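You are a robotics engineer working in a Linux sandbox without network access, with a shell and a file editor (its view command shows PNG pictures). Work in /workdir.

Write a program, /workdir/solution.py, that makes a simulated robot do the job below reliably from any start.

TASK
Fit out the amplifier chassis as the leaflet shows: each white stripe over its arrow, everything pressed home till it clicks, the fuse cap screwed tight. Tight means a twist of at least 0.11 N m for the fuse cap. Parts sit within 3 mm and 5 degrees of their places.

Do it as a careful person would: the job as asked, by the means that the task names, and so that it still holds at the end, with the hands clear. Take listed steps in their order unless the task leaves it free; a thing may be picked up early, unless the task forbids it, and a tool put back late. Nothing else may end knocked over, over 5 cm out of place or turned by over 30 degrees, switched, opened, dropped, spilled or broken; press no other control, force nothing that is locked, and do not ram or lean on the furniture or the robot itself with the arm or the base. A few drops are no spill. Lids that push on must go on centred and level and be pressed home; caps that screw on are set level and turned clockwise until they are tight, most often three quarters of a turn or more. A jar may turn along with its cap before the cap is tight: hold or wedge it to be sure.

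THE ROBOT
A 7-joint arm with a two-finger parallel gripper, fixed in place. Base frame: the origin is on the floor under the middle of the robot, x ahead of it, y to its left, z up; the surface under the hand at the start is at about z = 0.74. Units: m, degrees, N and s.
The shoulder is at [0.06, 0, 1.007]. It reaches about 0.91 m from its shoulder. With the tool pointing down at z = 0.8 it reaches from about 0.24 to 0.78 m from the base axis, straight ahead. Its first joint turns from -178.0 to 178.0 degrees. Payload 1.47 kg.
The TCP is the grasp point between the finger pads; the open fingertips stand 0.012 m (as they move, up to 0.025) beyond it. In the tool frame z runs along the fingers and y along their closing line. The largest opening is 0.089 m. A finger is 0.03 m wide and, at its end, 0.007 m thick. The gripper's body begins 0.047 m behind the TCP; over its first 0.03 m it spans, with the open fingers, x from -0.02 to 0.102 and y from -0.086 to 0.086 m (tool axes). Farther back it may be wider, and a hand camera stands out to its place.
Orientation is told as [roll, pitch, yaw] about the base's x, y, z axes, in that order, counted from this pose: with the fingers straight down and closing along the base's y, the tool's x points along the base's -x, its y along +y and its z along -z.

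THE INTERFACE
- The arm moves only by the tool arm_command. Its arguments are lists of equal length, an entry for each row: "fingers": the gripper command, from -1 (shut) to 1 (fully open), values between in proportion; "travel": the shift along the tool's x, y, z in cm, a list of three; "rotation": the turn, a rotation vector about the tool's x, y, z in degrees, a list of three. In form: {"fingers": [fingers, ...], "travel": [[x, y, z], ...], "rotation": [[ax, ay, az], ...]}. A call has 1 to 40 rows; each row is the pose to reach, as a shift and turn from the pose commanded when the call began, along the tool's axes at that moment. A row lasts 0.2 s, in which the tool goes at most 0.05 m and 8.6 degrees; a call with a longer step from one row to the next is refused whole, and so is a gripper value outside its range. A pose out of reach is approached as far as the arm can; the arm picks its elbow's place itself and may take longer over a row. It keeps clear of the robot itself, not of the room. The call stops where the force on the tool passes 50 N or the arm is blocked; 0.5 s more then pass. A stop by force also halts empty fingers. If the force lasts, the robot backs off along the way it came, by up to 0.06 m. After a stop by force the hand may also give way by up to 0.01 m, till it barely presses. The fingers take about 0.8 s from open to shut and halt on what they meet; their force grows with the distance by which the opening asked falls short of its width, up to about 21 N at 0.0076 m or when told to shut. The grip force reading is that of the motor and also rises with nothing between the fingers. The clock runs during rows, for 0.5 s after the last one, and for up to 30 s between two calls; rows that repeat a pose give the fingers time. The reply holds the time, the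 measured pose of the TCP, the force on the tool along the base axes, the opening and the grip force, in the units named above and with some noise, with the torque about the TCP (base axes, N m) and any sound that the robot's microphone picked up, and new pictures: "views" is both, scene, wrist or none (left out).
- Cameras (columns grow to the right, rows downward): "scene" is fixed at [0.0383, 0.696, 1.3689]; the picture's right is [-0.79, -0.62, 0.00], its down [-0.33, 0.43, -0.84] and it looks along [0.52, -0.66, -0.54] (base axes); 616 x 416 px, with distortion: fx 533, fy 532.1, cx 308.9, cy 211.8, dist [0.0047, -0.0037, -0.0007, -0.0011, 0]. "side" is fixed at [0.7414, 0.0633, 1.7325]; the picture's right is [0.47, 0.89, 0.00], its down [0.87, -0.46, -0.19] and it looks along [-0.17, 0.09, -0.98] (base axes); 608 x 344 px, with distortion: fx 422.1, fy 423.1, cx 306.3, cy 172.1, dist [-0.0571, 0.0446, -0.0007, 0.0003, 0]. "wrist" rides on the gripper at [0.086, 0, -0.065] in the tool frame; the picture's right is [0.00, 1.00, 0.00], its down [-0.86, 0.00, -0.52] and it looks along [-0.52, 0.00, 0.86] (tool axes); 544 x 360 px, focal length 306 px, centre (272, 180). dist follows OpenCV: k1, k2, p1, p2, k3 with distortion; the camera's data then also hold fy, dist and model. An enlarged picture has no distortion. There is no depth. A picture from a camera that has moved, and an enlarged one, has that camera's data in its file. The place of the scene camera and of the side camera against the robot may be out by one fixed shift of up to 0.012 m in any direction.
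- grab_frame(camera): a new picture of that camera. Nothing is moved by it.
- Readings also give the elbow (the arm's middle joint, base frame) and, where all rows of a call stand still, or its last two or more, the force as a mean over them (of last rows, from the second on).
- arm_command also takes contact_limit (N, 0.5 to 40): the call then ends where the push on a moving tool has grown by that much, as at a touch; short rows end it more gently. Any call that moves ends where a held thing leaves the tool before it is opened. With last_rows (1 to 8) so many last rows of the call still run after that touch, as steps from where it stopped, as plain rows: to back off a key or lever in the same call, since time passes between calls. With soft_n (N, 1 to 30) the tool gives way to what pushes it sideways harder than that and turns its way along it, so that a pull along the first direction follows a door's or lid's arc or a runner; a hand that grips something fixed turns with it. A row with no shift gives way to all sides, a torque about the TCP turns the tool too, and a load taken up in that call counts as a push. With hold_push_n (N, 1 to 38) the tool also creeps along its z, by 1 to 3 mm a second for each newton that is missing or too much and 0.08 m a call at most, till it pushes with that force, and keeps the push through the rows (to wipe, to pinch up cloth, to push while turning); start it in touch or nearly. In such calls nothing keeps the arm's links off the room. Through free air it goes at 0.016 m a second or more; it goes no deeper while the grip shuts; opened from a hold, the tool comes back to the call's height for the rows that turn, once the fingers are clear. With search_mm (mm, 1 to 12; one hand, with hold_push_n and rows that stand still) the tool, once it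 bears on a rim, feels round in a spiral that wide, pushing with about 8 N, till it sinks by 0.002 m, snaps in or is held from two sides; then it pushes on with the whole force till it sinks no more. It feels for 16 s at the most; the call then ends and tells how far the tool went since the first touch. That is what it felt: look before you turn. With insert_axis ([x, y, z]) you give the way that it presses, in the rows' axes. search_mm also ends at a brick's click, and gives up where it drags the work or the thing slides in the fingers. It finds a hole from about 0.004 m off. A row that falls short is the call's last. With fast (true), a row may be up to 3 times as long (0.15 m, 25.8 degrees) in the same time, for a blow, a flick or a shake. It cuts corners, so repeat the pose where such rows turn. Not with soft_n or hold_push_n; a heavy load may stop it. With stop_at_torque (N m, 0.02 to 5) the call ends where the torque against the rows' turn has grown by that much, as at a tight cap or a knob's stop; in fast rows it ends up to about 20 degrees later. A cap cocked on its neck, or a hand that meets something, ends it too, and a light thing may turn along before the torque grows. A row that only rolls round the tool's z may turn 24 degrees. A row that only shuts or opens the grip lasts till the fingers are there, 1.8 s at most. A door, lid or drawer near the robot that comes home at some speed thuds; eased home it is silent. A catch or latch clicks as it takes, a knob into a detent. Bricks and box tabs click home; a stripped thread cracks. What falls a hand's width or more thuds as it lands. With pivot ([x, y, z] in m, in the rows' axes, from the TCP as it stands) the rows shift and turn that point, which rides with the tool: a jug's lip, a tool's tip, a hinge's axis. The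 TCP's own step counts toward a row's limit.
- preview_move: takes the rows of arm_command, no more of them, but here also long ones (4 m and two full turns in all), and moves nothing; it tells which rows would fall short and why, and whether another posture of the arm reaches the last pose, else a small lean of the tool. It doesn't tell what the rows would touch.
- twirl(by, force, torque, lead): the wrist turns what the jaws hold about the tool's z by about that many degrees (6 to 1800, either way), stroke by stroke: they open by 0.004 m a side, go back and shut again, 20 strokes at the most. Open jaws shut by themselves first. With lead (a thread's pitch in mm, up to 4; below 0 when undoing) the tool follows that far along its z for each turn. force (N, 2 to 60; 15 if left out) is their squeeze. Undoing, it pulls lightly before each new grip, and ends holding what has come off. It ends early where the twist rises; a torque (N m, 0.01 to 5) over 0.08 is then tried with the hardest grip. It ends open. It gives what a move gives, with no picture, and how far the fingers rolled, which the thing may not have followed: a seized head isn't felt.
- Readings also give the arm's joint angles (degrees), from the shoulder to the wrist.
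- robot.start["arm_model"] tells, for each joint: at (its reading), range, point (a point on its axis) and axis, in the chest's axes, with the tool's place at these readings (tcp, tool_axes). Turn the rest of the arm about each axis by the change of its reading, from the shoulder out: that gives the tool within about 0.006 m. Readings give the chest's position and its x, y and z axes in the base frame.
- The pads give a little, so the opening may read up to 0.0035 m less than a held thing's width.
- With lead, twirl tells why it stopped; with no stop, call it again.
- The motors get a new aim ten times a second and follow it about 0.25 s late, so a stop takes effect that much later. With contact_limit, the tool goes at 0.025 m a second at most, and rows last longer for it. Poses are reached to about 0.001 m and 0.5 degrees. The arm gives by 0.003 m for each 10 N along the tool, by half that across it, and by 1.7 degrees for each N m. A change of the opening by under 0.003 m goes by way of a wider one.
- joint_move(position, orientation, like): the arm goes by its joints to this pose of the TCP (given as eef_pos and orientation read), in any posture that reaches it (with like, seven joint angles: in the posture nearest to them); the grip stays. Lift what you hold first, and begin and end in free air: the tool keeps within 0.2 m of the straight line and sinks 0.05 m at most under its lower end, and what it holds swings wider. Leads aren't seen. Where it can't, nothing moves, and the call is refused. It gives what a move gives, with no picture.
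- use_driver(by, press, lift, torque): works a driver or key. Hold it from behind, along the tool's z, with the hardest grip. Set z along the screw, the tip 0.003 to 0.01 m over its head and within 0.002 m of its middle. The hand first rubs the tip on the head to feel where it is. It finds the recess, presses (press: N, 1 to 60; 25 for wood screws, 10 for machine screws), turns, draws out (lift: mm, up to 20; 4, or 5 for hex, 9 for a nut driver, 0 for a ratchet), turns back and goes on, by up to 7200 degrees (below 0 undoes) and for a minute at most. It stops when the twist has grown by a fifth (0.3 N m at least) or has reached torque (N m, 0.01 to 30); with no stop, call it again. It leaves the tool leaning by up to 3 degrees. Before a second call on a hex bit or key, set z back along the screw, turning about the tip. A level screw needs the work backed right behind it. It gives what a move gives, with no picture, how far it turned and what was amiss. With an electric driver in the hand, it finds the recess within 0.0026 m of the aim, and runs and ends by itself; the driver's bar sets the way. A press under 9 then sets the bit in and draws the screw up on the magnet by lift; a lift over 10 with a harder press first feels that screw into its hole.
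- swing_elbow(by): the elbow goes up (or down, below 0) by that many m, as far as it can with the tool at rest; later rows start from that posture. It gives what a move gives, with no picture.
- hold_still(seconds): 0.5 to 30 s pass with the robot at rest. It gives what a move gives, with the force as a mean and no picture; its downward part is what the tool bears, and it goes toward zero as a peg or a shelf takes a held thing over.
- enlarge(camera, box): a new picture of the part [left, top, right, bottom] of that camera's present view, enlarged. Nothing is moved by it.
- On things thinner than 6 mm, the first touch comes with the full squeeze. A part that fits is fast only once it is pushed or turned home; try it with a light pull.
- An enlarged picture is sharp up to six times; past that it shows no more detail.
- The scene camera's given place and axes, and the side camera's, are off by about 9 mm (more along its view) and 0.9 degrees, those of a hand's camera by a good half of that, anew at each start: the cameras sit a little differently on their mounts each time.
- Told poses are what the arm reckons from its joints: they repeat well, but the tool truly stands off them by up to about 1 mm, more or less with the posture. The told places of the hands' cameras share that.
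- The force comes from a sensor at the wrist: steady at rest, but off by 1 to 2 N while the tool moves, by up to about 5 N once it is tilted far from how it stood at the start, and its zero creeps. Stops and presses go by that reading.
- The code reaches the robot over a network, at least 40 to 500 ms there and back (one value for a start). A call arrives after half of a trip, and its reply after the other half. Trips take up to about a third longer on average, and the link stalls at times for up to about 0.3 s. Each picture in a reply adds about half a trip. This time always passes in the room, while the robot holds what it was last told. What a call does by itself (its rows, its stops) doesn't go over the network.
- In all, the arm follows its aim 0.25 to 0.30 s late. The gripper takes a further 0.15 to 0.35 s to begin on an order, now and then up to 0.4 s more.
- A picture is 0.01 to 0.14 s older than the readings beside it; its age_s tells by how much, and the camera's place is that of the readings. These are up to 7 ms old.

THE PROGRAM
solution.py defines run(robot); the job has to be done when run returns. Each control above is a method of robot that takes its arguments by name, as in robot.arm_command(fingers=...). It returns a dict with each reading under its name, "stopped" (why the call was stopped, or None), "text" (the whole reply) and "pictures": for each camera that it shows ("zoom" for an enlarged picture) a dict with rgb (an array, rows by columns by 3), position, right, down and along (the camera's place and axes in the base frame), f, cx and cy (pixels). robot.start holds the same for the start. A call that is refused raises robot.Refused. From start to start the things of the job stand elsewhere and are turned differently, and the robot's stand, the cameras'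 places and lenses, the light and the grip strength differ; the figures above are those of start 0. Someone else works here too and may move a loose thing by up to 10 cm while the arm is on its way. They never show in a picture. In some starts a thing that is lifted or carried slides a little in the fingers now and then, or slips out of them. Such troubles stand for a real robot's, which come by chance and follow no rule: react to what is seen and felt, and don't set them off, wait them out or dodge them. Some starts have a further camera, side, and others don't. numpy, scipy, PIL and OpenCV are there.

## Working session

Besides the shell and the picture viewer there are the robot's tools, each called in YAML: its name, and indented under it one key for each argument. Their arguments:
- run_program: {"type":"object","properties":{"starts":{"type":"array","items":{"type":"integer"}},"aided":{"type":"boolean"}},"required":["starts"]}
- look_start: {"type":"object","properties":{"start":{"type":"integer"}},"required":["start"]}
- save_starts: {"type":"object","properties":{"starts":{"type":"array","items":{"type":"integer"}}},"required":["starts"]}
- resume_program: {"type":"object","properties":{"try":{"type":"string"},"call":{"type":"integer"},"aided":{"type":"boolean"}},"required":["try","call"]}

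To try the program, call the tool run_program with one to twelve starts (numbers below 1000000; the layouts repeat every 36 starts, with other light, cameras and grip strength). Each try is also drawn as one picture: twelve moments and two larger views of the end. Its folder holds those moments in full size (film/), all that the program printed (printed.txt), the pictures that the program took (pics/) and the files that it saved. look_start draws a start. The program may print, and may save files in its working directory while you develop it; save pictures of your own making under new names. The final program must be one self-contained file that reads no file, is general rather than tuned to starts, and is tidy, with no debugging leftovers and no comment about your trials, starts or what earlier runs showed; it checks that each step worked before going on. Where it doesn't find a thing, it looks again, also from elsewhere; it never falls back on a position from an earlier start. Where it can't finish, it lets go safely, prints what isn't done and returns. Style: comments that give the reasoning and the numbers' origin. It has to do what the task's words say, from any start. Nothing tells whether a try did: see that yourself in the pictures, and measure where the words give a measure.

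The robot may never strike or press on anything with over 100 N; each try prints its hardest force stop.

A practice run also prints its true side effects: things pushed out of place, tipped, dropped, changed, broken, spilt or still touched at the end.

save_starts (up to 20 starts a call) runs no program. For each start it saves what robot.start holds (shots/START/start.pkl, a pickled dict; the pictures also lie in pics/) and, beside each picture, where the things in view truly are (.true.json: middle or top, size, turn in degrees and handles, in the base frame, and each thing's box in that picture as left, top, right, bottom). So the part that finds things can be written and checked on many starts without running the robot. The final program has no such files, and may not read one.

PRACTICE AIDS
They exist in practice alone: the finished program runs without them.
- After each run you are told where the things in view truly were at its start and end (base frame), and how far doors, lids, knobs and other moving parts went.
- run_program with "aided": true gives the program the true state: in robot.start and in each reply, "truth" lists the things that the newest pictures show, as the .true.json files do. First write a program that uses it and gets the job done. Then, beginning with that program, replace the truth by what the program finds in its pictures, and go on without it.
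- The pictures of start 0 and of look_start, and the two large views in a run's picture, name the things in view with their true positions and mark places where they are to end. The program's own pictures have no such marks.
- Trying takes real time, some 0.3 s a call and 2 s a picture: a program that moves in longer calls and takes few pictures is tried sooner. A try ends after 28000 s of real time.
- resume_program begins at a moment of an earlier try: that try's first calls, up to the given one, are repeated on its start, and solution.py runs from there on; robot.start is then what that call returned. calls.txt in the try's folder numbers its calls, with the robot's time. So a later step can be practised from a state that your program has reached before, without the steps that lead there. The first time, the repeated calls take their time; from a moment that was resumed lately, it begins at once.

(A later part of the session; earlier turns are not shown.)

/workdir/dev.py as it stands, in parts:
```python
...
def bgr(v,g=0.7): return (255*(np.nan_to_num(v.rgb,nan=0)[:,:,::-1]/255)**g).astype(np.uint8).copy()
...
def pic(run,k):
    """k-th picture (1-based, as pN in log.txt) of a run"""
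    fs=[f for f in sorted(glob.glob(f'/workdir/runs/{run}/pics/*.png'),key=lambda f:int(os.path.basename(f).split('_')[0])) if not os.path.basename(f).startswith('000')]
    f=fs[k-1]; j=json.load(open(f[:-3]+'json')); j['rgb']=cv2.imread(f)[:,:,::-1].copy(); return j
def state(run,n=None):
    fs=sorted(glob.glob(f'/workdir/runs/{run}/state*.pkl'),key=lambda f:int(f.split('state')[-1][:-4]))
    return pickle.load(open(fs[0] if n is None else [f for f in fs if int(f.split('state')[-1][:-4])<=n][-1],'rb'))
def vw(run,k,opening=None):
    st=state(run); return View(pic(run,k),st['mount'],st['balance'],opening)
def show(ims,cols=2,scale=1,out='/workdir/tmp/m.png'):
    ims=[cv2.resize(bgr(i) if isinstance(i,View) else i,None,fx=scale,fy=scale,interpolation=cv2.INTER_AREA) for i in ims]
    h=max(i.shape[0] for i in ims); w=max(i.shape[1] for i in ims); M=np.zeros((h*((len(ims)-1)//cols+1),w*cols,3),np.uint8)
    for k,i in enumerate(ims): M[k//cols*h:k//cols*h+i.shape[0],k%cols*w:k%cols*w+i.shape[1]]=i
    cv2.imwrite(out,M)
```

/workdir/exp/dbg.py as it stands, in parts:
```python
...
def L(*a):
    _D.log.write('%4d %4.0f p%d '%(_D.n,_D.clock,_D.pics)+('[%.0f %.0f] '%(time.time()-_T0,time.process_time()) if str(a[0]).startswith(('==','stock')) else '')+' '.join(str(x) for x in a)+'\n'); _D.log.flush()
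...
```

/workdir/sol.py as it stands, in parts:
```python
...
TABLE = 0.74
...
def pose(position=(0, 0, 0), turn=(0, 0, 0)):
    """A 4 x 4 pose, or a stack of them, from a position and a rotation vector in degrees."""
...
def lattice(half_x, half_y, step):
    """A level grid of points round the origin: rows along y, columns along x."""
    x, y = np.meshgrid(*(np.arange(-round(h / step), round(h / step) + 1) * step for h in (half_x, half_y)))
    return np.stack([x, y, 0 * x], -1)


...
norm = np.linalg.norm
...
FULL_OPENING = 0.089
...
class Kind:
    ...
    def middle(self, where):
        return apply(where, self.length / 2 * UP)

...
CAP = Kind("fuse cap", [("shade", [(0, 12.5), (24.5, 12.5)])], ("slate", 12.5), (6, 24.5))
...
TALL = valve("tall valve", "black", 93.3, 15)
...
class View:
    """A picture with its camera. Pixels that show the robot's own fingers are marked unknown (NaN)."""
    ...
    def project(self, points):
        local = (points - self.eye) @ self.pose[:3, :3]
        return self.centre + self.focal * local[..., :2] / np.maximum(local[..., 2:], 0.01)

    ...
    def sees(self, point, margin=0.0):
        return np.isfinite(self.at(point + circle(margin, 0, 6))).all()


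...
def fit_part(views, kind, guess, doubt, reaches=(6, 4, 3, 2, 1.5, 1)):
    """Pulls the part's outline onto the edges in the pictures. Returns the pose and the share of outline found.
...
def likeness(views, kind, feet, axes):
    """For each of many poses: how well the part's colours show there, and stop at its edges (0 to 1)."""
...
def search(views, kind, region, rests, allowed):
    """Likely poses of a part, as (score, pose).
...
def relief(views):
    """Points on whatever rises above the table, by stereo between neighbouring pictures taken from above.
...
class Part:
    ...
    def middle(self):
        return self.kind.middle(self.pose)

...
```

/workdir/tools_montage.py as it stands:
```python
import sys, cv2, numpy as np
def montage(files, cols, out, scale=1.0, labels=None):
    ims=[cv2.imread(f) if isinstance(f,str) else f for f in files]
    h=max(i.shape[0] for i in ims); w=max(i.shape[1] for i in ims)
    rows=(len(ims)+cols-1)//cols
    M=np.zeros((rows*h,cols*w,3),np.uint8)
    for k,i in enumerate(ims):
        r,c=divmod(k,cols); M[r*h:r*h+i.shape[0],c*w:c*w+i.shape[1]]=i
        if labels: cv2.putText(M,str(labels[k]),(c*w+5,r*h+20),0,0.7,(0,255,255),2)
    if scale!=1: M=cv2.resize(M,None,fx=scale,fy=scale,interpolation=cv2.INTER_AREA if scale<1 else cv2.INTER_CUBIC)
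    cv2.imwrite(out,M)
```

View /workdir/tmp/m.png

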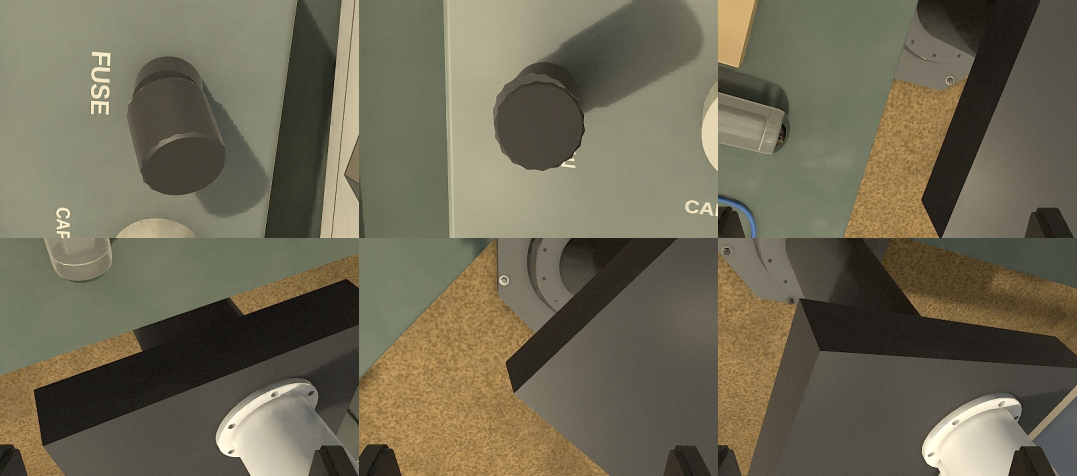

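```bash
cd /workdir && cat > st.py <<'E'
import glob,re,sys,collections
pat=sys.argv[1] if len(sys.argv)>1 else '01[89]'
Z=collections.defaultdict(list); P=collections.defaultdict(list); SH=collections.defaultdict(list); SC=collections.defaultdict(list); G=[]
for f in sorted(glob.glob(f'runs/{pat}_start*/log.txt')):
    s=f.split('start')[1].split('/')[0]; last=None; step=None; prev=''
    for l in open(f):
        if '== step' in l: step=l.split('step ')[1].strip()
        if 'probe aim' in l: last=float(re.search(r'at \[(.*?)\]',l).group(1).split()[2])
        m=re.search(r'feel (\w+) (\w+) probes ([\d.]+)',l)
        if m:
            k=m.group(1)+('/shield' if step=='shield' else ''); Z[k].append(last)
            if float(m.group(3))>1 or m.group(2)=='False': P[k].append(f"{s}:{m.group(3)}{'' if m.group(2)=='True' else 'F'}")
        m=re.search(r'approach share ([\d.]+)',l)
        if m: SH[step].append(float(m.group(1)))
        m=re.search(r'locate .*? sc ([\d.]+)',l)
        if m: sc=float(m.group(1))
        if ' home True' in l: SC[step].append(sc)
        m=re.search(r'grip share ([\d.]+).*err\[(.*?)\] tilt ([\d.]+)/(\d+)',l)
        if m:
            e=[float(x) for x in m.group(2).split()]
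            if max(map(abs,e))>2.5 or abs(float(m.group(3))-float(m.group(4)))>2.6: G.append(s+' '+step+' '+' '.join(l.split()[:1]+l.split()[4:]))
for k in Z: print(k,len(Z[k]),'z',sorted(Z[k])[:3],sorted(Z[k])[len(Z[k])//2],sorted(Z[k])[-5:],P[k])
for k in SH: print(k,'approach',sorted(SH[k])[:4],'home',sorted(SC[k])[:4])
print('\n'.join(G))
E
python st.py; ./lg 373 322 338 | cut -c1-100
```

```text
holder 23 z [-5.3, -5.0, -4.9] -0.1 [0.2, 0.3, 0.4, 0.5, 5.1] ['375:1.0F', '375:1.0F', '375:1.0F', '375:1.0F', '375:1.0F', '375:1.0F', '375:1.0F', '375:1.0F']
thread 17 z [-0.7, -0.3, -0.2] 0.3 [0.4, 0.6, 0.7, 2.9, 4.7] ['1:4.0', '365:2.0', '372:5.0', '373:15.0F']
socket 86 z [-1.5, -1.5, -0.9] -0.3 [4.7, 5.2, 6.4, 16.7, 17.9] ['1:4.0', '1:5.0', '1:10.0', '363:6.0', '363:6.0', '363:5.0', '364:6.0', '365:7.0', '366:5.0', '368:15.0F', '369:15.0F', '374:11.0', '374:11.0']
hole 62 z [-1.1, -0.3, -0.3] 0.7 [3.2, 4.1, 4.2, 5.2, 5.3] ['364:5.0', '364:5.0', '365:6.0', '365:6.0', '366:2.0', '368:4.0', '374:6.0', '374:4.0', '383:14.0']
socket/shield 15 z [-0.9, -0.2, -0.0] 0.1 [0.2, 0.2, 0.3, 0.3, 15.0] ['373:11.0']
mat 35 z [-3.9, -1.3, -0.4] 0.1 [0.5, 0.9, 1.1, 1.3, 1.7] ['373:1.0F']
mat/shield 1 z [-0.0] -0.0 [-0.0] []
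fuse approach [0.28, 0.29, 0.33, 0.39] home [0.48, 0.49, 0.49, 0.52]
fuse cap approach [0.28, 0.33, 0.36, 0.36] home [0.52, 0.53, 0.58, 0.59]
capacitor approach [0.35, 0.39, 0.51, 0.51] home [0.51, 0.53, 0.54, 0.54]
short valve approach [0.55, 0.56, 0.6, 0.63] home [0.63, 0.63, 0.66, 0.66]
shield approach [0.38, 0.4, 0.43, 0.43] home [0.37, 0.41, 0.43, 0.43]
tall valve approach [0.3, 0.56, 0.59, 0.62] home [0.44, 0.5, 0.5, 0.51]
rectifier approach [0.57, 0.6, 0.62, 0.62] home [0.6, 0.61, 0.64, 0.65]
1 tall valve 289 share 0.52 foot [ 1.5 -0. 0.3] [-0. -1.6 -0. ] err[0.8 2.6 0.3] tilt 0.3/0 stripe -0.5
1 rectifier 376 share 0.57 foot [-0.1 0.1 -0.7] [ 0. 0.4 -0. ] err[-0. -0.3 2.6] tilt 0.1/2
7 tall valve 289 share 0.75 foot [ 0.2 -0. -0.1] [ 0. -0.3 -0. ] err[-0.7 -1.2 3. ] tilt 0.1/2
364 short valve 185 share 0.31 foot [ 0.4 -0. -1. ] [-0. -1. -0.] err[ 1.1 -1.2 4.7] tilt 0.1/1 stripe -0.3
364 rectifier 423 share 0.58 foot [ 0.1 -0. -0.3] [-0. -0.2 -0. ] err[-0.1 0. 3.8] tilt 0.2/2
365 rectifier 350 share 0.69 foot [0.8 0. 0.1] [-0. -1.1 -0. ] err[-1.4 1.2 0.1] tilt 0.1/4
366 rectifier 449 share 0.65 foot [ 0.4 -0. -0.1] [ 0. -0.8 -0. ] err[-1.1 -0. 2.2] tilt 0.2/3
368 short valve 194 share 0.19 foot [-0.1 -0. 0.1] [-0. 0.2 -0. ] err[-0.3 -0.4 5.6] tilt 0.1/0 stripe -0.2
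368 tall valve 351 share 0.34 foot [-1.1 -0. -0.8] [-0. 1. 0.] err[0.9 0.6 4.5] tilt 0.5/1 stripe 15.2
368 tall valve 369 share 0.47 foot [-1.1 0.1 -1.2] [0. 0.8 0. ] err[ 1.9 -0.4 4.9] tilt 0.3/1 stripe -0.0
369 short valve 262 share 0.21 foot [-0.6 0. -0.2] [ 0. 0.8 -0. ] err[-0.4 -0.3 4.4] tilt 0.2/0 stripe 0.1
369 tall valve 331 share 0.42 foot [ 0.4 0. -0.4] [-0. -0.5 -0. ] err[ 1. -1.2 4. ] tilt 0.3/0 stripe 0.0
369 tall valve 366 share 0.40 foot [-0. 0. -1.] [ 0. -0.3 -0. ] err[-0.1 -1.4 3.8] tilt 0.3/0 stripe -0.2
369 rectifier 508 share 0.73 foot [ 1.1 -0. 0. ] [-0. -1.5 -0. ] err[ 0.8 -0.7 1.4] tilt 0.1/4
373 fuse cap 106 share 0.16 foot [ 0.3 -0. 1.6] [-0. -0.1 -0. ] err[ 0.8 -1.1 -4.1] tilt 0.2/22
373 fuse cap 142 share 0.22 foot [-0. -0. -0.1] [-0. -0.1 -0. ] err[-0.2 1.2 -5.9] tilt 0.3/23
373 fuse cap 150 share 0.25 foot [0.1 0. 0.5] [-0. 0.2 0. ] err[ 0.7 -1. -10.5] tilt 0.2/29
373 short valve 246 share 0.44 foot [-0.7 -0. -1. ] [-0. 0.7 -0. ] err[ 0.5 -1.2 3.9] tilt 0.2/0 stripe -0.4
374 short valve 222 share 0.22 foot [ 0. -0. 0.4] [-0. 0. 0.] err[-0.3 0.4 6.2] tilt 0.2/1 stripe 0.4
374 rectifier 489 share 0.42 foot [ 1.3 -0. 0.1] [-0. -1.5 -0. ] err[-1.2 2.7 0.4] tilt 0.1/0 stripe 0.2
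383 tall valve 352 share 0.36 foot [ 0.4 0. -2.5] [ 0. -0.6 0. ] err[ 2.2 -2.7 4.8] tilt 0.3/2
 322 873 p88 probe aim [-0.6 -1.1] at [-0.1 -0.6 15.1] F [-0.3 -0.2 0.8] stop 
 324 877 p88 probe aim [ 0.6 -1.1] at [ 0. -1.1 15. ] F [-0.2 0.4 0.8] stop 
 326 881 p88 probe aim [2.8 0. ] at [ 1. 0.3 14.8] F [-3.1 0.8 2.1] stop 
 328 884 p88 probe aim [2. 2.] at [ 0.8 0.9 14.9] F [-1.1 0.1 0.4] stop 
 330 888 p88 probe aim [0. 2.8] at [-0.1 2. 12.9] F [-0.4 -1. 0.2] stop 
 332 894 p88 probe aim [-2. 2.] at [-1. 0.5 0.3] F [ 3.7 -3.8 -2.3] stop click
 332 894 p88 feel socket True probes 11.0
 338 908 p90 locate shield sc 0.67 err[ 1.2 -1.2 -0.1] tilt 1.9/0 aligned [493. -72. 837.]
 338 908 p90 home True [-0.8 2.2 0.4] turn 45.0
 338 908 p90 [1203 113] == step tall valve
```

```bash
cd /workdir && cat > mp.py <<'E'
import glob,re,sys
for f in sorted(glob.glob(f'runs/{sys.argv[1]}_start*/log.txt')):
    s=f.split('start')[1].split('/')[0]; L=[' '.join(l.split()) for l in open(f)]
    for i,l in enumerate(L):
        m=re.search(r'feel (\w+) (\w+) probes ([\d.]+)',l)
        if m and float(m.group(3))>1.6 and s!='375':
            j=i
            while 'grip share' not in L[j]: j-=1
            k=j
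            while ' plan ' not in L[k]: k-=1
            pr=[re.search(r'at \[(.*?)\]',x).group(1).strip() for x in L[j:i] if 'probe' in x]
            sg=[x for x in L[j:i] if 'sight' in x][0]
            print(s,L[j].split()[0],m.group(1),m.group(3),'lean',L[k].split('lean ')[1].split()[0],L[j].split('share')[1],sg.split('p')[1].split(' ',1)[1],'| first',pr[1],'| last',pr[-2],';',pr[-1])
E
python mp.py 019 | cut -c1-230
```

```text
363 157 socket 6.0 lean 0  0.37 foot [ 0.8 0.1 -0. ] [ 0. -1. 0.] err[-0. -0.1 -0.2] tilt 0.2/0 stripe 0.4 sight [0.1 0.2 0. ] | first -0. -0.3 9.8 | last -1. 0.1 9. ; -0.6 -0.4 -0.4
363 190 socket 6.0 lean 0  0.69 foot [ 1.5 -0. 0.5] [ 0. -1.8 0. ] err[ 0.4 -1.4 -0.1] tilt 0.1/0 stripe -0.1 sight [-0.3 0. 0. ] | first 0.2 -0.7 10.2 | last -1.3 1. 12.9 ; -0.4 -1.3 0.8
363 339 socket 5.0 lean 0  0.59 foot [0.9 0. 0.1] [-0. -1. -0.] err[-1.6 1.3 0.2] tilt 0.1/0 stripe -0.2 sight [-0.3 0.2 0. ] | first -0.9 0.5 9.9 | last -0.1 1. 11.3 ; -1.3 0.9 0.5
364 134 hole 5.0 lean 65  0.57 foot [-1.2 -0. 0.8] [ 0. 1. -0.] err[1.6 0.9 0.9] tilt 0.1/0 sight [1.6 1.5 0. ] 0.91 | first 0.5 -0.6 10. | last -0.9 1.3 10.1 ; -1.3 -0.2 1.2
364 258 hole 5.0 lean -45  0.69 foot [ 0.7 0. -1.2] [ 0. -0.6 0. ] err[ 0. -1.2 0.3] tilt 0.1/1 sight [ 0.1 -0.5 -0. ] 0.88 | first 0.4 0. 9.2 | last -0.6 1.6 9.3 ; -1.9 -0.7 0.7
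364 360 socket 6.0 lean -15  0.52 foot [ 0.7 -0. 0.1] [ 0. -0.7 0. ] err[-0.3 -0.3 -0. ] tilt 0.4/0 stripe 7.8 sight [-0.8 0.9 0. ] | first 0.1 0.4 13.5 | last -0.9 1.6 13.3 ; -0.1 -1.8 1.
365 87 thread 2.0 lean 0  0.58 foot [-0.1 -0. 0.1] [-0. 0.3 -0. ] err[-1. -0.2 -0.5] tilt 0.4/1 sight [ 0.2 -0.1 0. ] | first -0.1 0.6 4.6 | last -0.1 0.6 4.6 ; 0.9 -0.6 -0.3
365 121 hole 6.0 lean 55  0.35 foot [-0.4 0. -0.2] [-0. 0.2 0. ] err[-2.1 -1.6 0.4] tilt 0.1/2 sight [-0.6 -0.4 0. ] 0.94 | first 0.3 0.5 8.8 | last -1. 0.1 8.1 ; -0.4 -1. 0.2
365 316 socket 7.0 lean 0  0.63 foot [2.2 0. 0.8] [ 0. -2.1 0. ] err[ 0.8 -1. -0.5] tilt 0.3/0 stripe -0.1 sight [-0.2 -0.1 0. ] | first 0.1 -0.6 12.8 | last -0.6 -1.5 12.8 ; 2.1 -1.5 -0.4
365 350 hole 6.0 lean 75  0.69 foot [0.8 0. 0.1] [-0. -1.1 -0. ] err[-1.4 1.2 0.1] tilt 0.1/4 sight [ 0.1 1.6 -0. ] 0.84 | first -0.2 0.3 8.1 | last -1.3 0.3 7.9 ; -0.5 -1.7 0.4
366 139 socket 5.0 lean 0  0.49 foot [-0.2 -0.1 -1. ] [-0. -0.2 0. ] err[-1.4 0.3 -0.3] tilt 0.1/0 stripe -0.3 sight [-0.3 0.1 0. ] | first -0.5 -0.7 10.2 | last 0.2 2. 13.1 ; -1.6 -0.4 0.5
366 199 hole 2.0 lean 7  0.76 foot [ 1.2 0. -0. ] [ 0. -1.5 0. ] err[-0.1 -0.4 0.2] tilt 0.3/1 sight [ 0.1 -0. -0. ] 0.96 | first 0.5 0.7 9. | last 0.5 0.7 9. ; 1. 0.1 0.7
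368 316 socket 15.0 lean 0  0.48 foot [ 0.1 0. -0.6] [ 0. -0.3 0. ] err[1. 0.2 0.8] tilt 0.1/0 stripe 13.4 sight [ 0.1 -0.3 0. ] | first 0.4 -0.3 10.1 | last -0.4 -1. 15.3 ; 2.9 -4.1 17.9
368 393 hole 4.0 lean 55  0.45 foot [-0. -0. 0.5] [ 0. -0.5 -0. ] err[-1.6 -1. 1.9] tilt 0.1/0 sight [ 0.2 -0.6 0. ] 0.97 | first 0.1 -0.5 11.2 | last 0.8 1.3 11.2 ; -0.6 1.4 2.2
369 331 socket 15.0 lean 0  0.42 foot [ 0.4 0. -0.4] [-0. -0.5 -0. ] err[ 1. -1.2 4. ] tilt 0.3/0 stripe 0.0 sight [-0.1 -0.1 0. ] | first 0.8 -0.5 13.2 | last 0.6 -1.1 11.6 ; 0.9 -3.5 16.7
372 85 thread 5.0 lean 0  0.42 foot [ 0. -0. 0.3] [ 0. -0. 0.] err[ 0.8 -1.1 0.6] tilt 0.2/0 sight [ 0. -0.2 0. ] | first -0.2 0.9 5.6 | last -0.4 2.6 5.7 ; -1.3 -0.7 0.7
373 106 thread 15.0 lean 0  0.16 foot [ 0.3 -0. 1.6] [-0. -0.1 -0. ] err[ 0.8 -1.1 -4.1] tilt 0.2/22 sight [-0.4 0.1 0. ] | first 0.2 0.1 5.2 | last -0. -2.5 4.6 ; 2.3 -1.7 4.7
373 308 socket 11.0 lean 0  0.69 foot [ 0.3 -0. 0. ] [-0. -0.4 -0. ] err[-0. 0. -0.4] tilt 0.3/0 sight [0. 0. 0.] | first 0.5 0.1 14.6 | last -0.1 2. 12.9 ; -1. 0.5 0.3
374 168 hole 6.0 lean 75  0.41 foot [-0.3 -0. 0.2] [-0. 0.4 0. ] err[ 0.8 -1.5 -0.4] tilt 0.2/2 sight [0.3 0.6 0. ] 0.87 | first -0.5 -0.2 9.4 | last -1.6 -0.2 9.7 ; -0.6 -0.6 1.5
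374 295 hole 4.0 lean -55  0.65 foot [ 0.4 0.1 -0.9] [ 0. -0.4 0. ] err[0.6 0.3 0.2] tilt 0.4/2 sight [ 1. 0.9 -0. ] 0.85 | first 0.2 0.1 8.9 | last 0.4 1. 9.1 ; -0.6 0.9 0.8
374 326 socket 11.0 lean 0  0.28 foot [ 0.5 -0. 0.6] [-0. -0.4 -0. ] err[-1.3 1.9 -0.2] tilt 0.2/0 stripe 0.1 sight [0.1 0.1 0. ] | first -1. 1.5 9.2 | last -0.9 2. 9.5 ; -1.8 1.8 -0.1
374 489 socket 11.0 lean 0  0.42 foot [ 1.3 -0. 0.1] [-0. -1.5 -0. ] err[-1.2 2.7 0.4] tilt 0.1/0 stripe 0.2 sight [-0.1 -0.1 0. ] | first 0.6 -0. 12.9 | last 1.9 2.7 13. ; -1.7 1.5 -0.1
383 352 hole 14.0 lean -55  0.36 foot [ 0.4 0. -2.5] [ 0. -0.6 0. ] err[ 2.2 -2.7 4.8] tilt 0.3/2 sight [-0.1 -0.6 -0. ] 0.93 | first -0.4 0.7 13.4 | last -1.5 -2.1 13.5 ; -0.2 -2.7 5.3
```

```bash
cd /workdir && cat >> dev.py <<'E'
def rundir(s): return os.path.basename(sorted(glob.glob('/workdir/runs/*_start%d'%s))[-1])
def survey_views(s,first=1,run=None):
    run=run or rundir(s); st=state(run)
    return [View(pic(run,k),st['mount'],st['balance'],FULL_OPENING) for k in range(first,first+21)],st
E
./px <<'E'
from dev import *
V,st=survey_views(373); c=np.array([.356,.136,.756])
print([k+1 for k,v in enumerate(V) if v.sees(c)],[k+1 for k,v in enumerate(V) if v.sees(c,.035)])
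print([(p[0][:6],(p[1][:3,3]*1e3).round().tolist()) for p in st['parts'] if 'tall' in p[0]])
P=relief(V); print((norm(P-c,axis=1)<.05).sum())
region=lattice(.08,.08,.004)+c*(1,1,0)
F=search(V,TALL,region,[(90,TABLE)],lambda p:True); print([(round(s,2),(TALL.middle(w)*1e3).round().tolist()) for s,w in F][:4])
near=[v for v in V if v.sees(c)]
ims=[]
for v in near[:6]:
    u=v.project(c).astype(int); im=cv2.copyMakeBorder(bgr(v),60,60,60,60,0); ims.append(im[u[1]:u[1]+120,u[0]:u[0]+120])
show(ims,6,1.5)
E
for s in 369 374 383; do ./lg $s 74 86 'swing'| grep -v home| tail -4 | cut -c1-150; grep -A14 'has moved' runs/019_start$s/log.txt | grep 'locate fuse' | head -1 | tr -s ' '; done
```

```text
[6, 7] [6, 7]
[('tall v', [537.0, -480.0, 759.0]), ('tall v', [232.0, 93.0, 741.0])]
1
[(np.float64(0.62), [356.0, 135.0, 755.0]), (np.float64(0.62), [356.0, 135.0, 755.0]), (np.float64(0.46), [351.0, 136.0, 755.0])]
 75 177 p31 [387 54] == step fuse cap
 79 186 p33 locate fuse cap sc 0.60 err[-0.3 0. 0.2] tilt 0.0/0 aligned [254. 297. 752.]
 79 186 p33 plan 0.3 pick 0.1 lean 0 thread [411. 450. 813.]
 81 192 p34 !! approach the fuse cap has moved
 128 294 p57 locate fuse cap sc 0.63 err[-0.7 0.1 0.2] tilt 0.0/0 aligned [284. 349. 752.]
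 74 160 p31 [385 55] == step fuse cap
 78 169 p33 locate fuse cap sc 0.53 err[0.5 0.4 0.2] tilt 0.0/0 aligned [417. 192. 752.]
 78 169 p33 plan 0.5 pick 0.3 lean 0 thread [448. 469. 813.]
 81 178 p34 !! approach the fuse cap has moved
 128 268 p57 locate fuse cap sc 0.58 err[0.3 0.3 0.2] tilt 0.0/0 aligned [416. 192. 752.]
 79 177 p31 [385 55] == step fuse cap
 83 187 p33 locate fuse cap sc 0.60 err[0.3 0.1 0.2] tilt 0.0/0 aligned [312. 605. 752.]
 83 187 p33 plan 0.3 pick 0.1 lean 0 thread [511. 525. 813.]
 85 193 p34 !! approach the fuse cap has moved
 131 286 p57 locate fuse cap sc 0.55 err[ 0.1 -0.1 0.2] tilt 0.0/0 aligned [361. 649. 752.]
```

View /workdir/tmp/m.png

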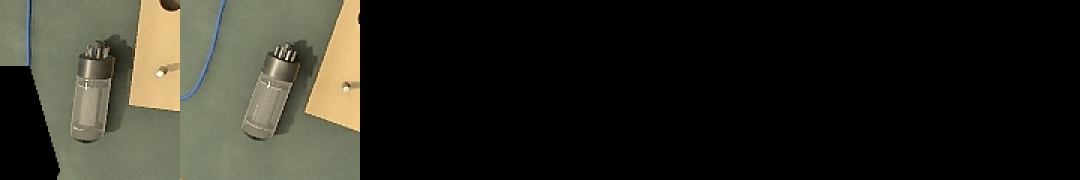

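```bash
cd /workdir && ./px <<'E'
import glob,re,collections
S=collections.defaultdict(list); Fa=[]
for f in sorted(glob.glob('runs/01[89]_start*/log.txt')):
    s=f.split('start')[1].split('/')[0]; L=list(open(f))
    for i,l in enumerate(L):
        m=re.search(r'locate (.*?) sc ([\d. ]+) ?err\[(.*?)\] tilt ([\d.]+)/(\d+)',l)
        if m:
            sc=max(float(x) for x in m.group(2).replace('..',' ').split()); e=max(abs(float(x)) for x in m.group(3).split())
            if e<5: S[m.group(1),'home' if ' home ' in L[min(i+1,len(L)-1)] else 'lie' if float(m.group(4))>45 else 'up'].append(sc)
            else: Fa.append((s,m.group(1),sc,e))
for k in sorted(S): print(k,len(S[k]),sorted(S[k])[:4])
print(Fa)
from dev import *
for s,k,c in ((369,34,(.254,.297)),(374,34,(.417,.192)),(383,34,(.312,.605)),(363,34,(.342,.506)),(365,34,(.136,.330)),(370,34,(.312,.362))):
    v=vw(rundir(s),k,0.037); w=pose((*c,TABLE)); w2,sh=fit_part([v],CAP,w,(1.5,1.5,.1,.1,.1,.01),(3,2,1.5,1))
    print(s,'%.2f'%sh,likeness([v],CAP,w2[None,:3,3],w2[None,:3,2]))
E
```

```text
('capacitor', 'home') 14 [0.51, 0.53, 0.54, 0.54]
('capacitor', 'lie') 34 [0.61, 0.63, 0.64, 0.64]
('capacitor', 'up') 14 [0.42, 0.43, 0.48, 0.5]
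('fuse', 'home') 15 [0.48, 0.49, 0.49, 0.52]
('fuse', 'up') 23 [0.65, 0.66, 0.66, 0.68]
('fuse cap', 'home') 16 [0.52, 0.53, 0.57, 0.58]
('fuse cap', 'up') 19 [0.52, 0.53, 0.55, 0.57]
('rectifier', 'home') 12 [0.6, 0.61, 0.64, 0.65]
('rectifier', 'lie') 16 [0.62, 0.63, 0.64, 0.65]
('rectifier', 'up') 20 [0.64, 0.66, 0.66, 0.67]
('shield', 'home') 14 [0.37, 0.41, 0.43, 0.43]
('shield', 'up') 15 [0.56, 0.58, 0.58, 0.59]
('short valve', 'home') 29 [0.63, 0.63, 0.66, 0.66]
('short valve', 'lie') 1 [0.75]
('short valve', 'up') 29 [0.64, 0.65, 0.67, 0.68]
('tall valve', 'home') 29 [0.44, 0.5, 0.5, 0.51]
('tall valve', 'lie') 35 [0.51, 0.52, 0.55, 0.55]
('tall valve', 'up') 28 [0.41, 0.41, 0.42, 0.43]
[('5', 'fuse', 0.41, 421.2), ('5', 'fuse', 0.47, 421.1), ('5', 'fuse', 0.39, 421.8), ('373', 'tall valve', 0.33, 332.3)]
369 0.09 [0.03]
374 0.25 [0.1331]
383 0.02 [0.03]
363 0.36 [1.0185]
365 0.52 [0.716]
370 0.36 [0.9166]
```

```bash
cd /workdir && wc -l src/*.py exp/dbg.py && cat mk.sh && cat src/a_base.py src/b_model.py
```

```text
  120 src/a_base.py
  152 src/b_model.py
  156 src/c_view.py
  241 src/d_part.py
   86 src/d_relief.py
  159 src/e_arm.py
  252 src/f_plan.py
  158 src/g_bench.py
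  391 src/h_job.py
   86 exp/dbg.py
 1801 total
#!/bin/bash
# solution.py = all of src + optional experiment files
cd /workdir; cat src/*.py "$@" > /workdir/solution.py
import functools
import itertools
import re

import cv2
import numpy as np
from scipy import ndimage
from scipy.optimize import least_squares
from scipy.spatial import KDTree
from scipy.spatial.transform import Rotation

TABLE = 0.74
UP = np.array([0.0, 0.0, 1.0])


# ---------------------------------------------------------------- geometry

def unit(v):
    v = np.asarray(v, float)
    return v / np.maximum(np.linalg.norm(v, axis=-1, keepdims=True), 1e-12)


def pose(position=(0, 0, 0), turn=(0, 0, 0)):
    """A 4 x 4 pose, or a stack of them, from a position and a rotation vector in degrees."""
    position, turn = np.broadcast_arrays(np.array(position, float), np.array(turn, float))
    T = np.tile(np.eye(4), turn.shape[:-1] + (1, 1))
    T[..., :3, :3] = Rotation.from_rotvec(np.radians(turn).reshape(-1, 3)).as_matrix().reshape(turn.shape + (3,))
    T[..., :3, 3] = position
    return T


def spin(degrees):
    return pose(turn=np.multiply.outer(degrees, UP))


def frame(origin, z, x=(0.8, 0.6, 0.01)):
    """The pose with this origin and z axis whose x axis is nearest to x."""
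    z = unit(z)
    y = unit(np.cross(z, x))
    T = np.eye(4)
    T[:3] = np.c_[np.cross(y, z), y, z, origin]
    return T


def turn_of(T):
    return Rotation.from_matrix(T[..., :3, :3]).as_rotvec(degrees=True)


def apply(T, points):
    """The points as seen from outside the pose T; a stack of poses gives a stack of point sets."""
    points = np.asarray(points)
    if T.ndim == 2:
        return points @ T[:3, :3].T + T[:3, 3]
    return points @ T[:, :3, :3].transpose(0, 2, 1) + T[:, None, :3, 3]


def raised(T, height):
    return pose(np.multiply.outer(height, UP)) @ T


def heading(degrees):
    angle = np.radians(degrees)
    return np.stack([np.cos(angle), np.sin(angle), 0 * angle], -1)


def bearing(v):
    return np.degrees(np.arctan2(v[..., 1], v[..., 0]))


def tilt_of(T):
    """The angle between a pose's z axis and straight up."""
    return np.degrees(np.arccos(np.clip(T[..., 2, 2], -1, 1)))


def wrap(degrees):
    return (degrees + 180) % 360 - 180


def circle(radius, z, count=32):
    return radius * heading(np.arange(count) * 360 / count) + z * UP


def corners(low, high):
    return np.array(list(itertools.product(*zip(low, high))))


def box_skin(box, step):
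    """Points at most this far apart on all faces of a box, given by its low and high corner."""
    sides = [np.linspace(low, high, int((high - low) / step) + 2) for low, high in zip(*box)]
    points = np.stack(np.meshgrid(*sides), -1).reshape(-1, 3)
    return points[((points == box[0]) | (points == box[1])).any(1)]


def box_distance(where, box, points):
    local = apply(inv(where), points)
    return norm(local - np.clip(local, *box), axis=-1)


def lattice(half_x, half_y, step):
    """A level grid of points round the origin: rows along y, columns along x."""
    x, y = np.meshgrid(*(np.arange(-round(h / step), round(h / step) + 1) * step for h in (half_x, half_y)))
    return np.stack([x, y, 0 * x], -1)


def ramp(value, zero, one):
    return np.clip((value - zero) / (one - zero), 0, 1)


def vertex(before, at, after):
    """Where the parabola through three neighbouring values peaks, in steps from the middle one."""
    return np.clip(0.5 * (before - after) / np.minimum(before - 2 * at + after, -1e-9), -0.5, 0.5)


def best_of(entries):
    """The entry whose first item is greatest."""
    return max(entries, key=lambda entry: entry[0])


inv = np.linalg.inv
norm = np.linalg.norm


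# ---------------------------------------------------------------- the hand

# The hand camera in the tool frame: at the told place, looking 31 degrees in towards the fingers.
CAMERA = frame((0.086, 0, -0.065), (-0.5156, 0, 0.8568), (0, 1, 0))
FULL_OPENING = 0.089
PAD_HALF, PAD_BACK = 0.016, -0.017


def fingertip(opening):
    """How far the fingertips stand beyond the TCP; the fingers swing on links, so it varies."""
    return np.interp(opening, (0, 0.015, 0.032, 0.045, 0.06, 0.089), (0.0238, 0.025, 0.0246, 0.023, 0.0204, 0.0115))


def finger_boxes(opening):
    """Both fingers as boxes (low corner, high corner) in the tool frame: tip, shank and knuckle."""
    y, tip = opening / 2, fingertip(opening)
    one = [((-PAD_HALF, y, tip - 0.009), (PAD_HALF, y + 0.007, tip)),
           ((-PAD_HALF, y, tip - 0.042), (PAD_HALF, y + 0.0135, tip - 0.009)),
           ((-PAD_HALF, y + 0.003, tip - 0.058), (PAD_HALF, y + 0.018, tip - 0.040))]
    return one + [((low[0], -high[1], low[2]), (high[0], -low[1], high[2])) for low, high in one]


def hand_points(opening):
    """Points all over the hand. All but the fingers is taken a few millimetres larger than it measures."""
    body = [((-0.027, -0.056, -0.075), (0.027, 0.056, -0.046)),  # the palm
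            ((-0.040, -0.056, -0.160), (0.040, 0.056, -0.075)),
            ((-0.061, -0.030, -0.124), (-0.040, 0.030, -0.078)),  # the plug on its back
            ((0.067, -0.018, -0.103), (0.113, 0.018, -0.057)),  # the camera and its bracket
            ((0.040, -0.014, -0.135), (0.075, 0.014, -0.088))]
    wrist = ((-0.048, -0.048, -0.29), (0.048, 0.048, -0.16))
    # Each finger hangs on links that run out to a corner and from there back to the body.
    corner = [np.interp(opening, (0, 0.032, 0.06, 0.089), way) for way in ((0.06, 0.072, 0.082, 0.091),
                                                                          (-0.04, -0.046, -0.056, -0.068))]
    link = np.vstack([np.linspace((opening / 2 + 0.018, -0.022), corner, 8), np.linspace(corner, (0.06, -0.11), 6)])
    links = [[(x, side * y, z) for y, z in link] for x in (-0.013, 0, 0.013) for side in (-1, 1)]
    return np.vstack([box_skin(box, 0.008) for box in finger_boxes(opening)] + [box_skin(box, 0.018) for box in body]
                     + [box_skin(wrist, 0.03)] + links)


# ---------------------------------------------------------------- the work

# The chassis frame: origin on the table under its middle, x to the right as seen from the knobs, y to the
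# back. All sizes here were measured by triangulation with the hand camera. Every arrow points along -y.
SOCKET_TOP = 0.072
SOCKETS = np.array([(x, y, SOCKET_TOP) for x, y in
                    [(-0.058, 0.04), (-0.125, -0.04), (-0.06, -0.04), (0, -0.04), (0.06, -0.04), (0.12, -0.04)]])
HOLDER = np.array([-0.125, 0.04, 0.0775])
CHASSIS_BOXES = [((-0.16, -0.082, 0), (0.16, 0.078, 0.055)),  # the case
                 ((-0.092, -0.097, 0), (0.023, -0.082, 0.04)),  # its knobs
                 ((-0.006, 0.016, 0), (0.046, 0.072, 0.102)),  # the two transformers
                 ((0.072, 0.010, 0), (0.146, 0.075, 0.116))]
CHASSIS_BOXES += [((x - 0.016, y - 0.016, 0), (x + 0.016, y + 0.016, z)) for x, y, z in SOCKETS]
CHASSIS_BOXES += [(HOLDER * (1, 1, 0) - (0.009, 0.009, 0), HOLDER + (0.009, 0.009, 0))]

# The frame of a wooden stand is in its top face, with y along it.
STAND_HALF, STAND_TOP = (0.027, 0.135), 0.018
STAND_BOX = ((-STAND_HALF[0], -STAND_HALF[1], -STAND_TOP), (*STAND_HALF, 0))


class Kind:
    """A kind of part. All are round about their z axis, with the origin at the foot.

    bands: from the foot up, each a colour and its outline as (height, radius) pairs in mm.
    top: the colour seen from above, and the radii (mm) of the flat circles there.
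    grip: the stretch of heights (mm) that the pads may hold.
    stripe: a stretch of heights (mm) over which it bears a white stripe, which is then on its +x side.
    """

    def __init__(self, name, bands, top, grip, stripe=()):
        self.name, self.keyed, self.grip, self.stripe = name, bool(stripe), np.array(grip) / 1000, np.array(stripe) / 1000
        self.bands = [(colour, np.array(outline) / 1000) for colour, outline in bands]
        self.top, *self.discs = top[0], *(radius / 1000 for radius in top[1:])
        self.profile = np.vstack([outline for _, outline in self.bands])
        self.length, self.radius = self.profile.max(0)
        self.width = 2 * self.radius
        # The edges that show in a picture are the silhouettes of these point sets.
        shapes = [outline[:2] if colour == "pins" else outline for colour, outline in self.bands]
        shapes += [[(self.length, radius)] for radius in self.discs]
        self.shapes = [np.vstack([circle(r, z, 48) for z, r in outline]) for outline in shapes]

    def radius_at(self, height):
        return np.interp(height, *self.profile.T, left=0, right=0)

    def middle(self, where):
        return apply(where, self.length / 2 * UP)

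    def distance(self, where, points):
        """How far points are outside the cylinder round the part."""
        local = apply(inv(where), points)
        sideways, along = norm(local[..., :2], axis=-1) - self.radius, abs(local[..., 2] - self.length / 2) - self.length / 2
        return np.hypot(np.maximum(sideways, 0), np.maximum(along, 0))

    def skin(self, step):
        """Points about this far apart all over the part, ends included."""
        rings = [(z, self.radius_at(z)) for z in np.linspace(0, self.length, int(self.length / step) + 2)]
        rings += [(z, r) for z, end in self.profile[[0, -1]] for r in np.arange(0, end, step)]
        return np.vstack([circle(r, z, int(2 * np.pi * r / step) + 2) for z, r in rings])

    def foot_height(self, tilt):
        """How high the foot is over a level surface on which the part rests at this tilt."""
        return (self.profile @ (-np.cos(np.radians(tilt)), np.sin(np.radians(tilt)))).max()


def valve(name, colour, length, radius):
    glass = [(31.5, radius), (length - 10, radius), (length - 6, radius - 1.3)]
    dome = [glass[-1], (length - 3, 0.7 * radius), (length - 1, 0.42 * radius), (length, 1)]
    bands = [PINS, (colour, BASE), ("glass", glass), ("mirror", dome)]
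    return Kind(name, bands, ("dome",), (14, length - 9), (16, 28))


PINS = ("pins", [(0, 4), (3.9, 4), (4, 10), (13.5, 10)])
BASE, PIN_LENGTH = [(13.5, 16), (31.5, 16)], 0.0135
FUSE = Kind("fuse", [("mirror", [(0, 3.2), (6, 3.2)]), ("white", [(6, 3), (26, 3)]), ("mirror", [(26, 3.2), (32, 3.2)])],
            ("metal", 3.2), (20, 32))
CAP = Kind("fuse cap", [("shade", [(0, 12.5), (24.5, 12.5)])], ("slate", 12.5), (6, 24.5))
CAPACITOR = Kind("capacitor", [PINS, ("blue", BASE), ("blue", [(31.5, 17), (84, 17)])], ("metal", 15.2), (14, 83),
                 (36, 76))
SHORT = valve("short valve", "red", 71.3, 14.5)
TALL = valve("tall valve", "black", 93.3, 15)
RECTIFIER = valve("rectifier", "yellow", 83.3, 15)
SHIELD = Kind("shield", [("mirror", [(0, 20.3), (77, 20.3)])], ("steel", 20, 8), (25, 77))


def stand_with(holes):
    """A stand is fitted to pictures like a part, as a flat thing that consists of its edges alone."""
    kind = Kind("stand", [("wood", [(0, 11)])], ("wood",), (0, 0))
    kind.holes = np.outer(holes, (0, 1, 0))
    kind.shapes = [corners(*STAND_BOX), corners(*STAND_BOX) * (1, 1, 0)] + list(kind.shapes[0] + kind.holes[:, None])
    return kind


# One stand is divided into three places, the other into four, of which the last is a small hole for the fuse.
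PLAIN_STAND, FUSE_STAND = stand_with((-0.09, 0, 0.09)), stand_with((-0.1005, -0.0335, 0.0335))
FUSE_IN_STAND = pose((0, 0.1005, -0.015))

# Colours as ranges of brightness, greenness and warmth (see tones) relative to the mat. They cover 95 % of what
# each surface was measured to show under warm, cool, bright and dim light.
COLOURS = {"red": ((-1.6, 0.7), (-2, -0.25), (0.5, 3)),
           "yellow": ((-1, 1.1), (0.12, 2), (0.85, 3)),
           "blue": ((-1, 0.8), (-0.4, -0.03), (-3, -0.4)),
           "black": ((-2.5, 0.15), (-0.2, -0.075), (-0.05, 0.2)),
           "shade": ((-3, -0.7), (-0.2, 0.05), (-0.1, 0.3)),
           "slate": ((-0.8, 0.45), (-0.2, -0.085), (0, 0.12)),
           "glass": ((-0.05, 0.55), (-0.16, -0.065), (0.03, 0.25)),
           "dome": ((-0.9, 0.8), (-0.2, -0.1), (-0.4, 0.05)),
           "steel": ((0.3, 2), (-0.2, -0.07), (-0.3, 0.25)),
           "metal": ((-0.5, 2), (-0.2, -0.07), (-0.3, 0.3)),
           "white": ((0.4, 2), (-0.15, -0.06), (-0.1, 0.26)),
           "wood": ((-0.6, 1.2), (-0.07, 0.12), (0.42, 0.8)),
           "mat": ((-1.5, 0.4), (-0.035, 0.08), (-0.12, 0.12))}
```

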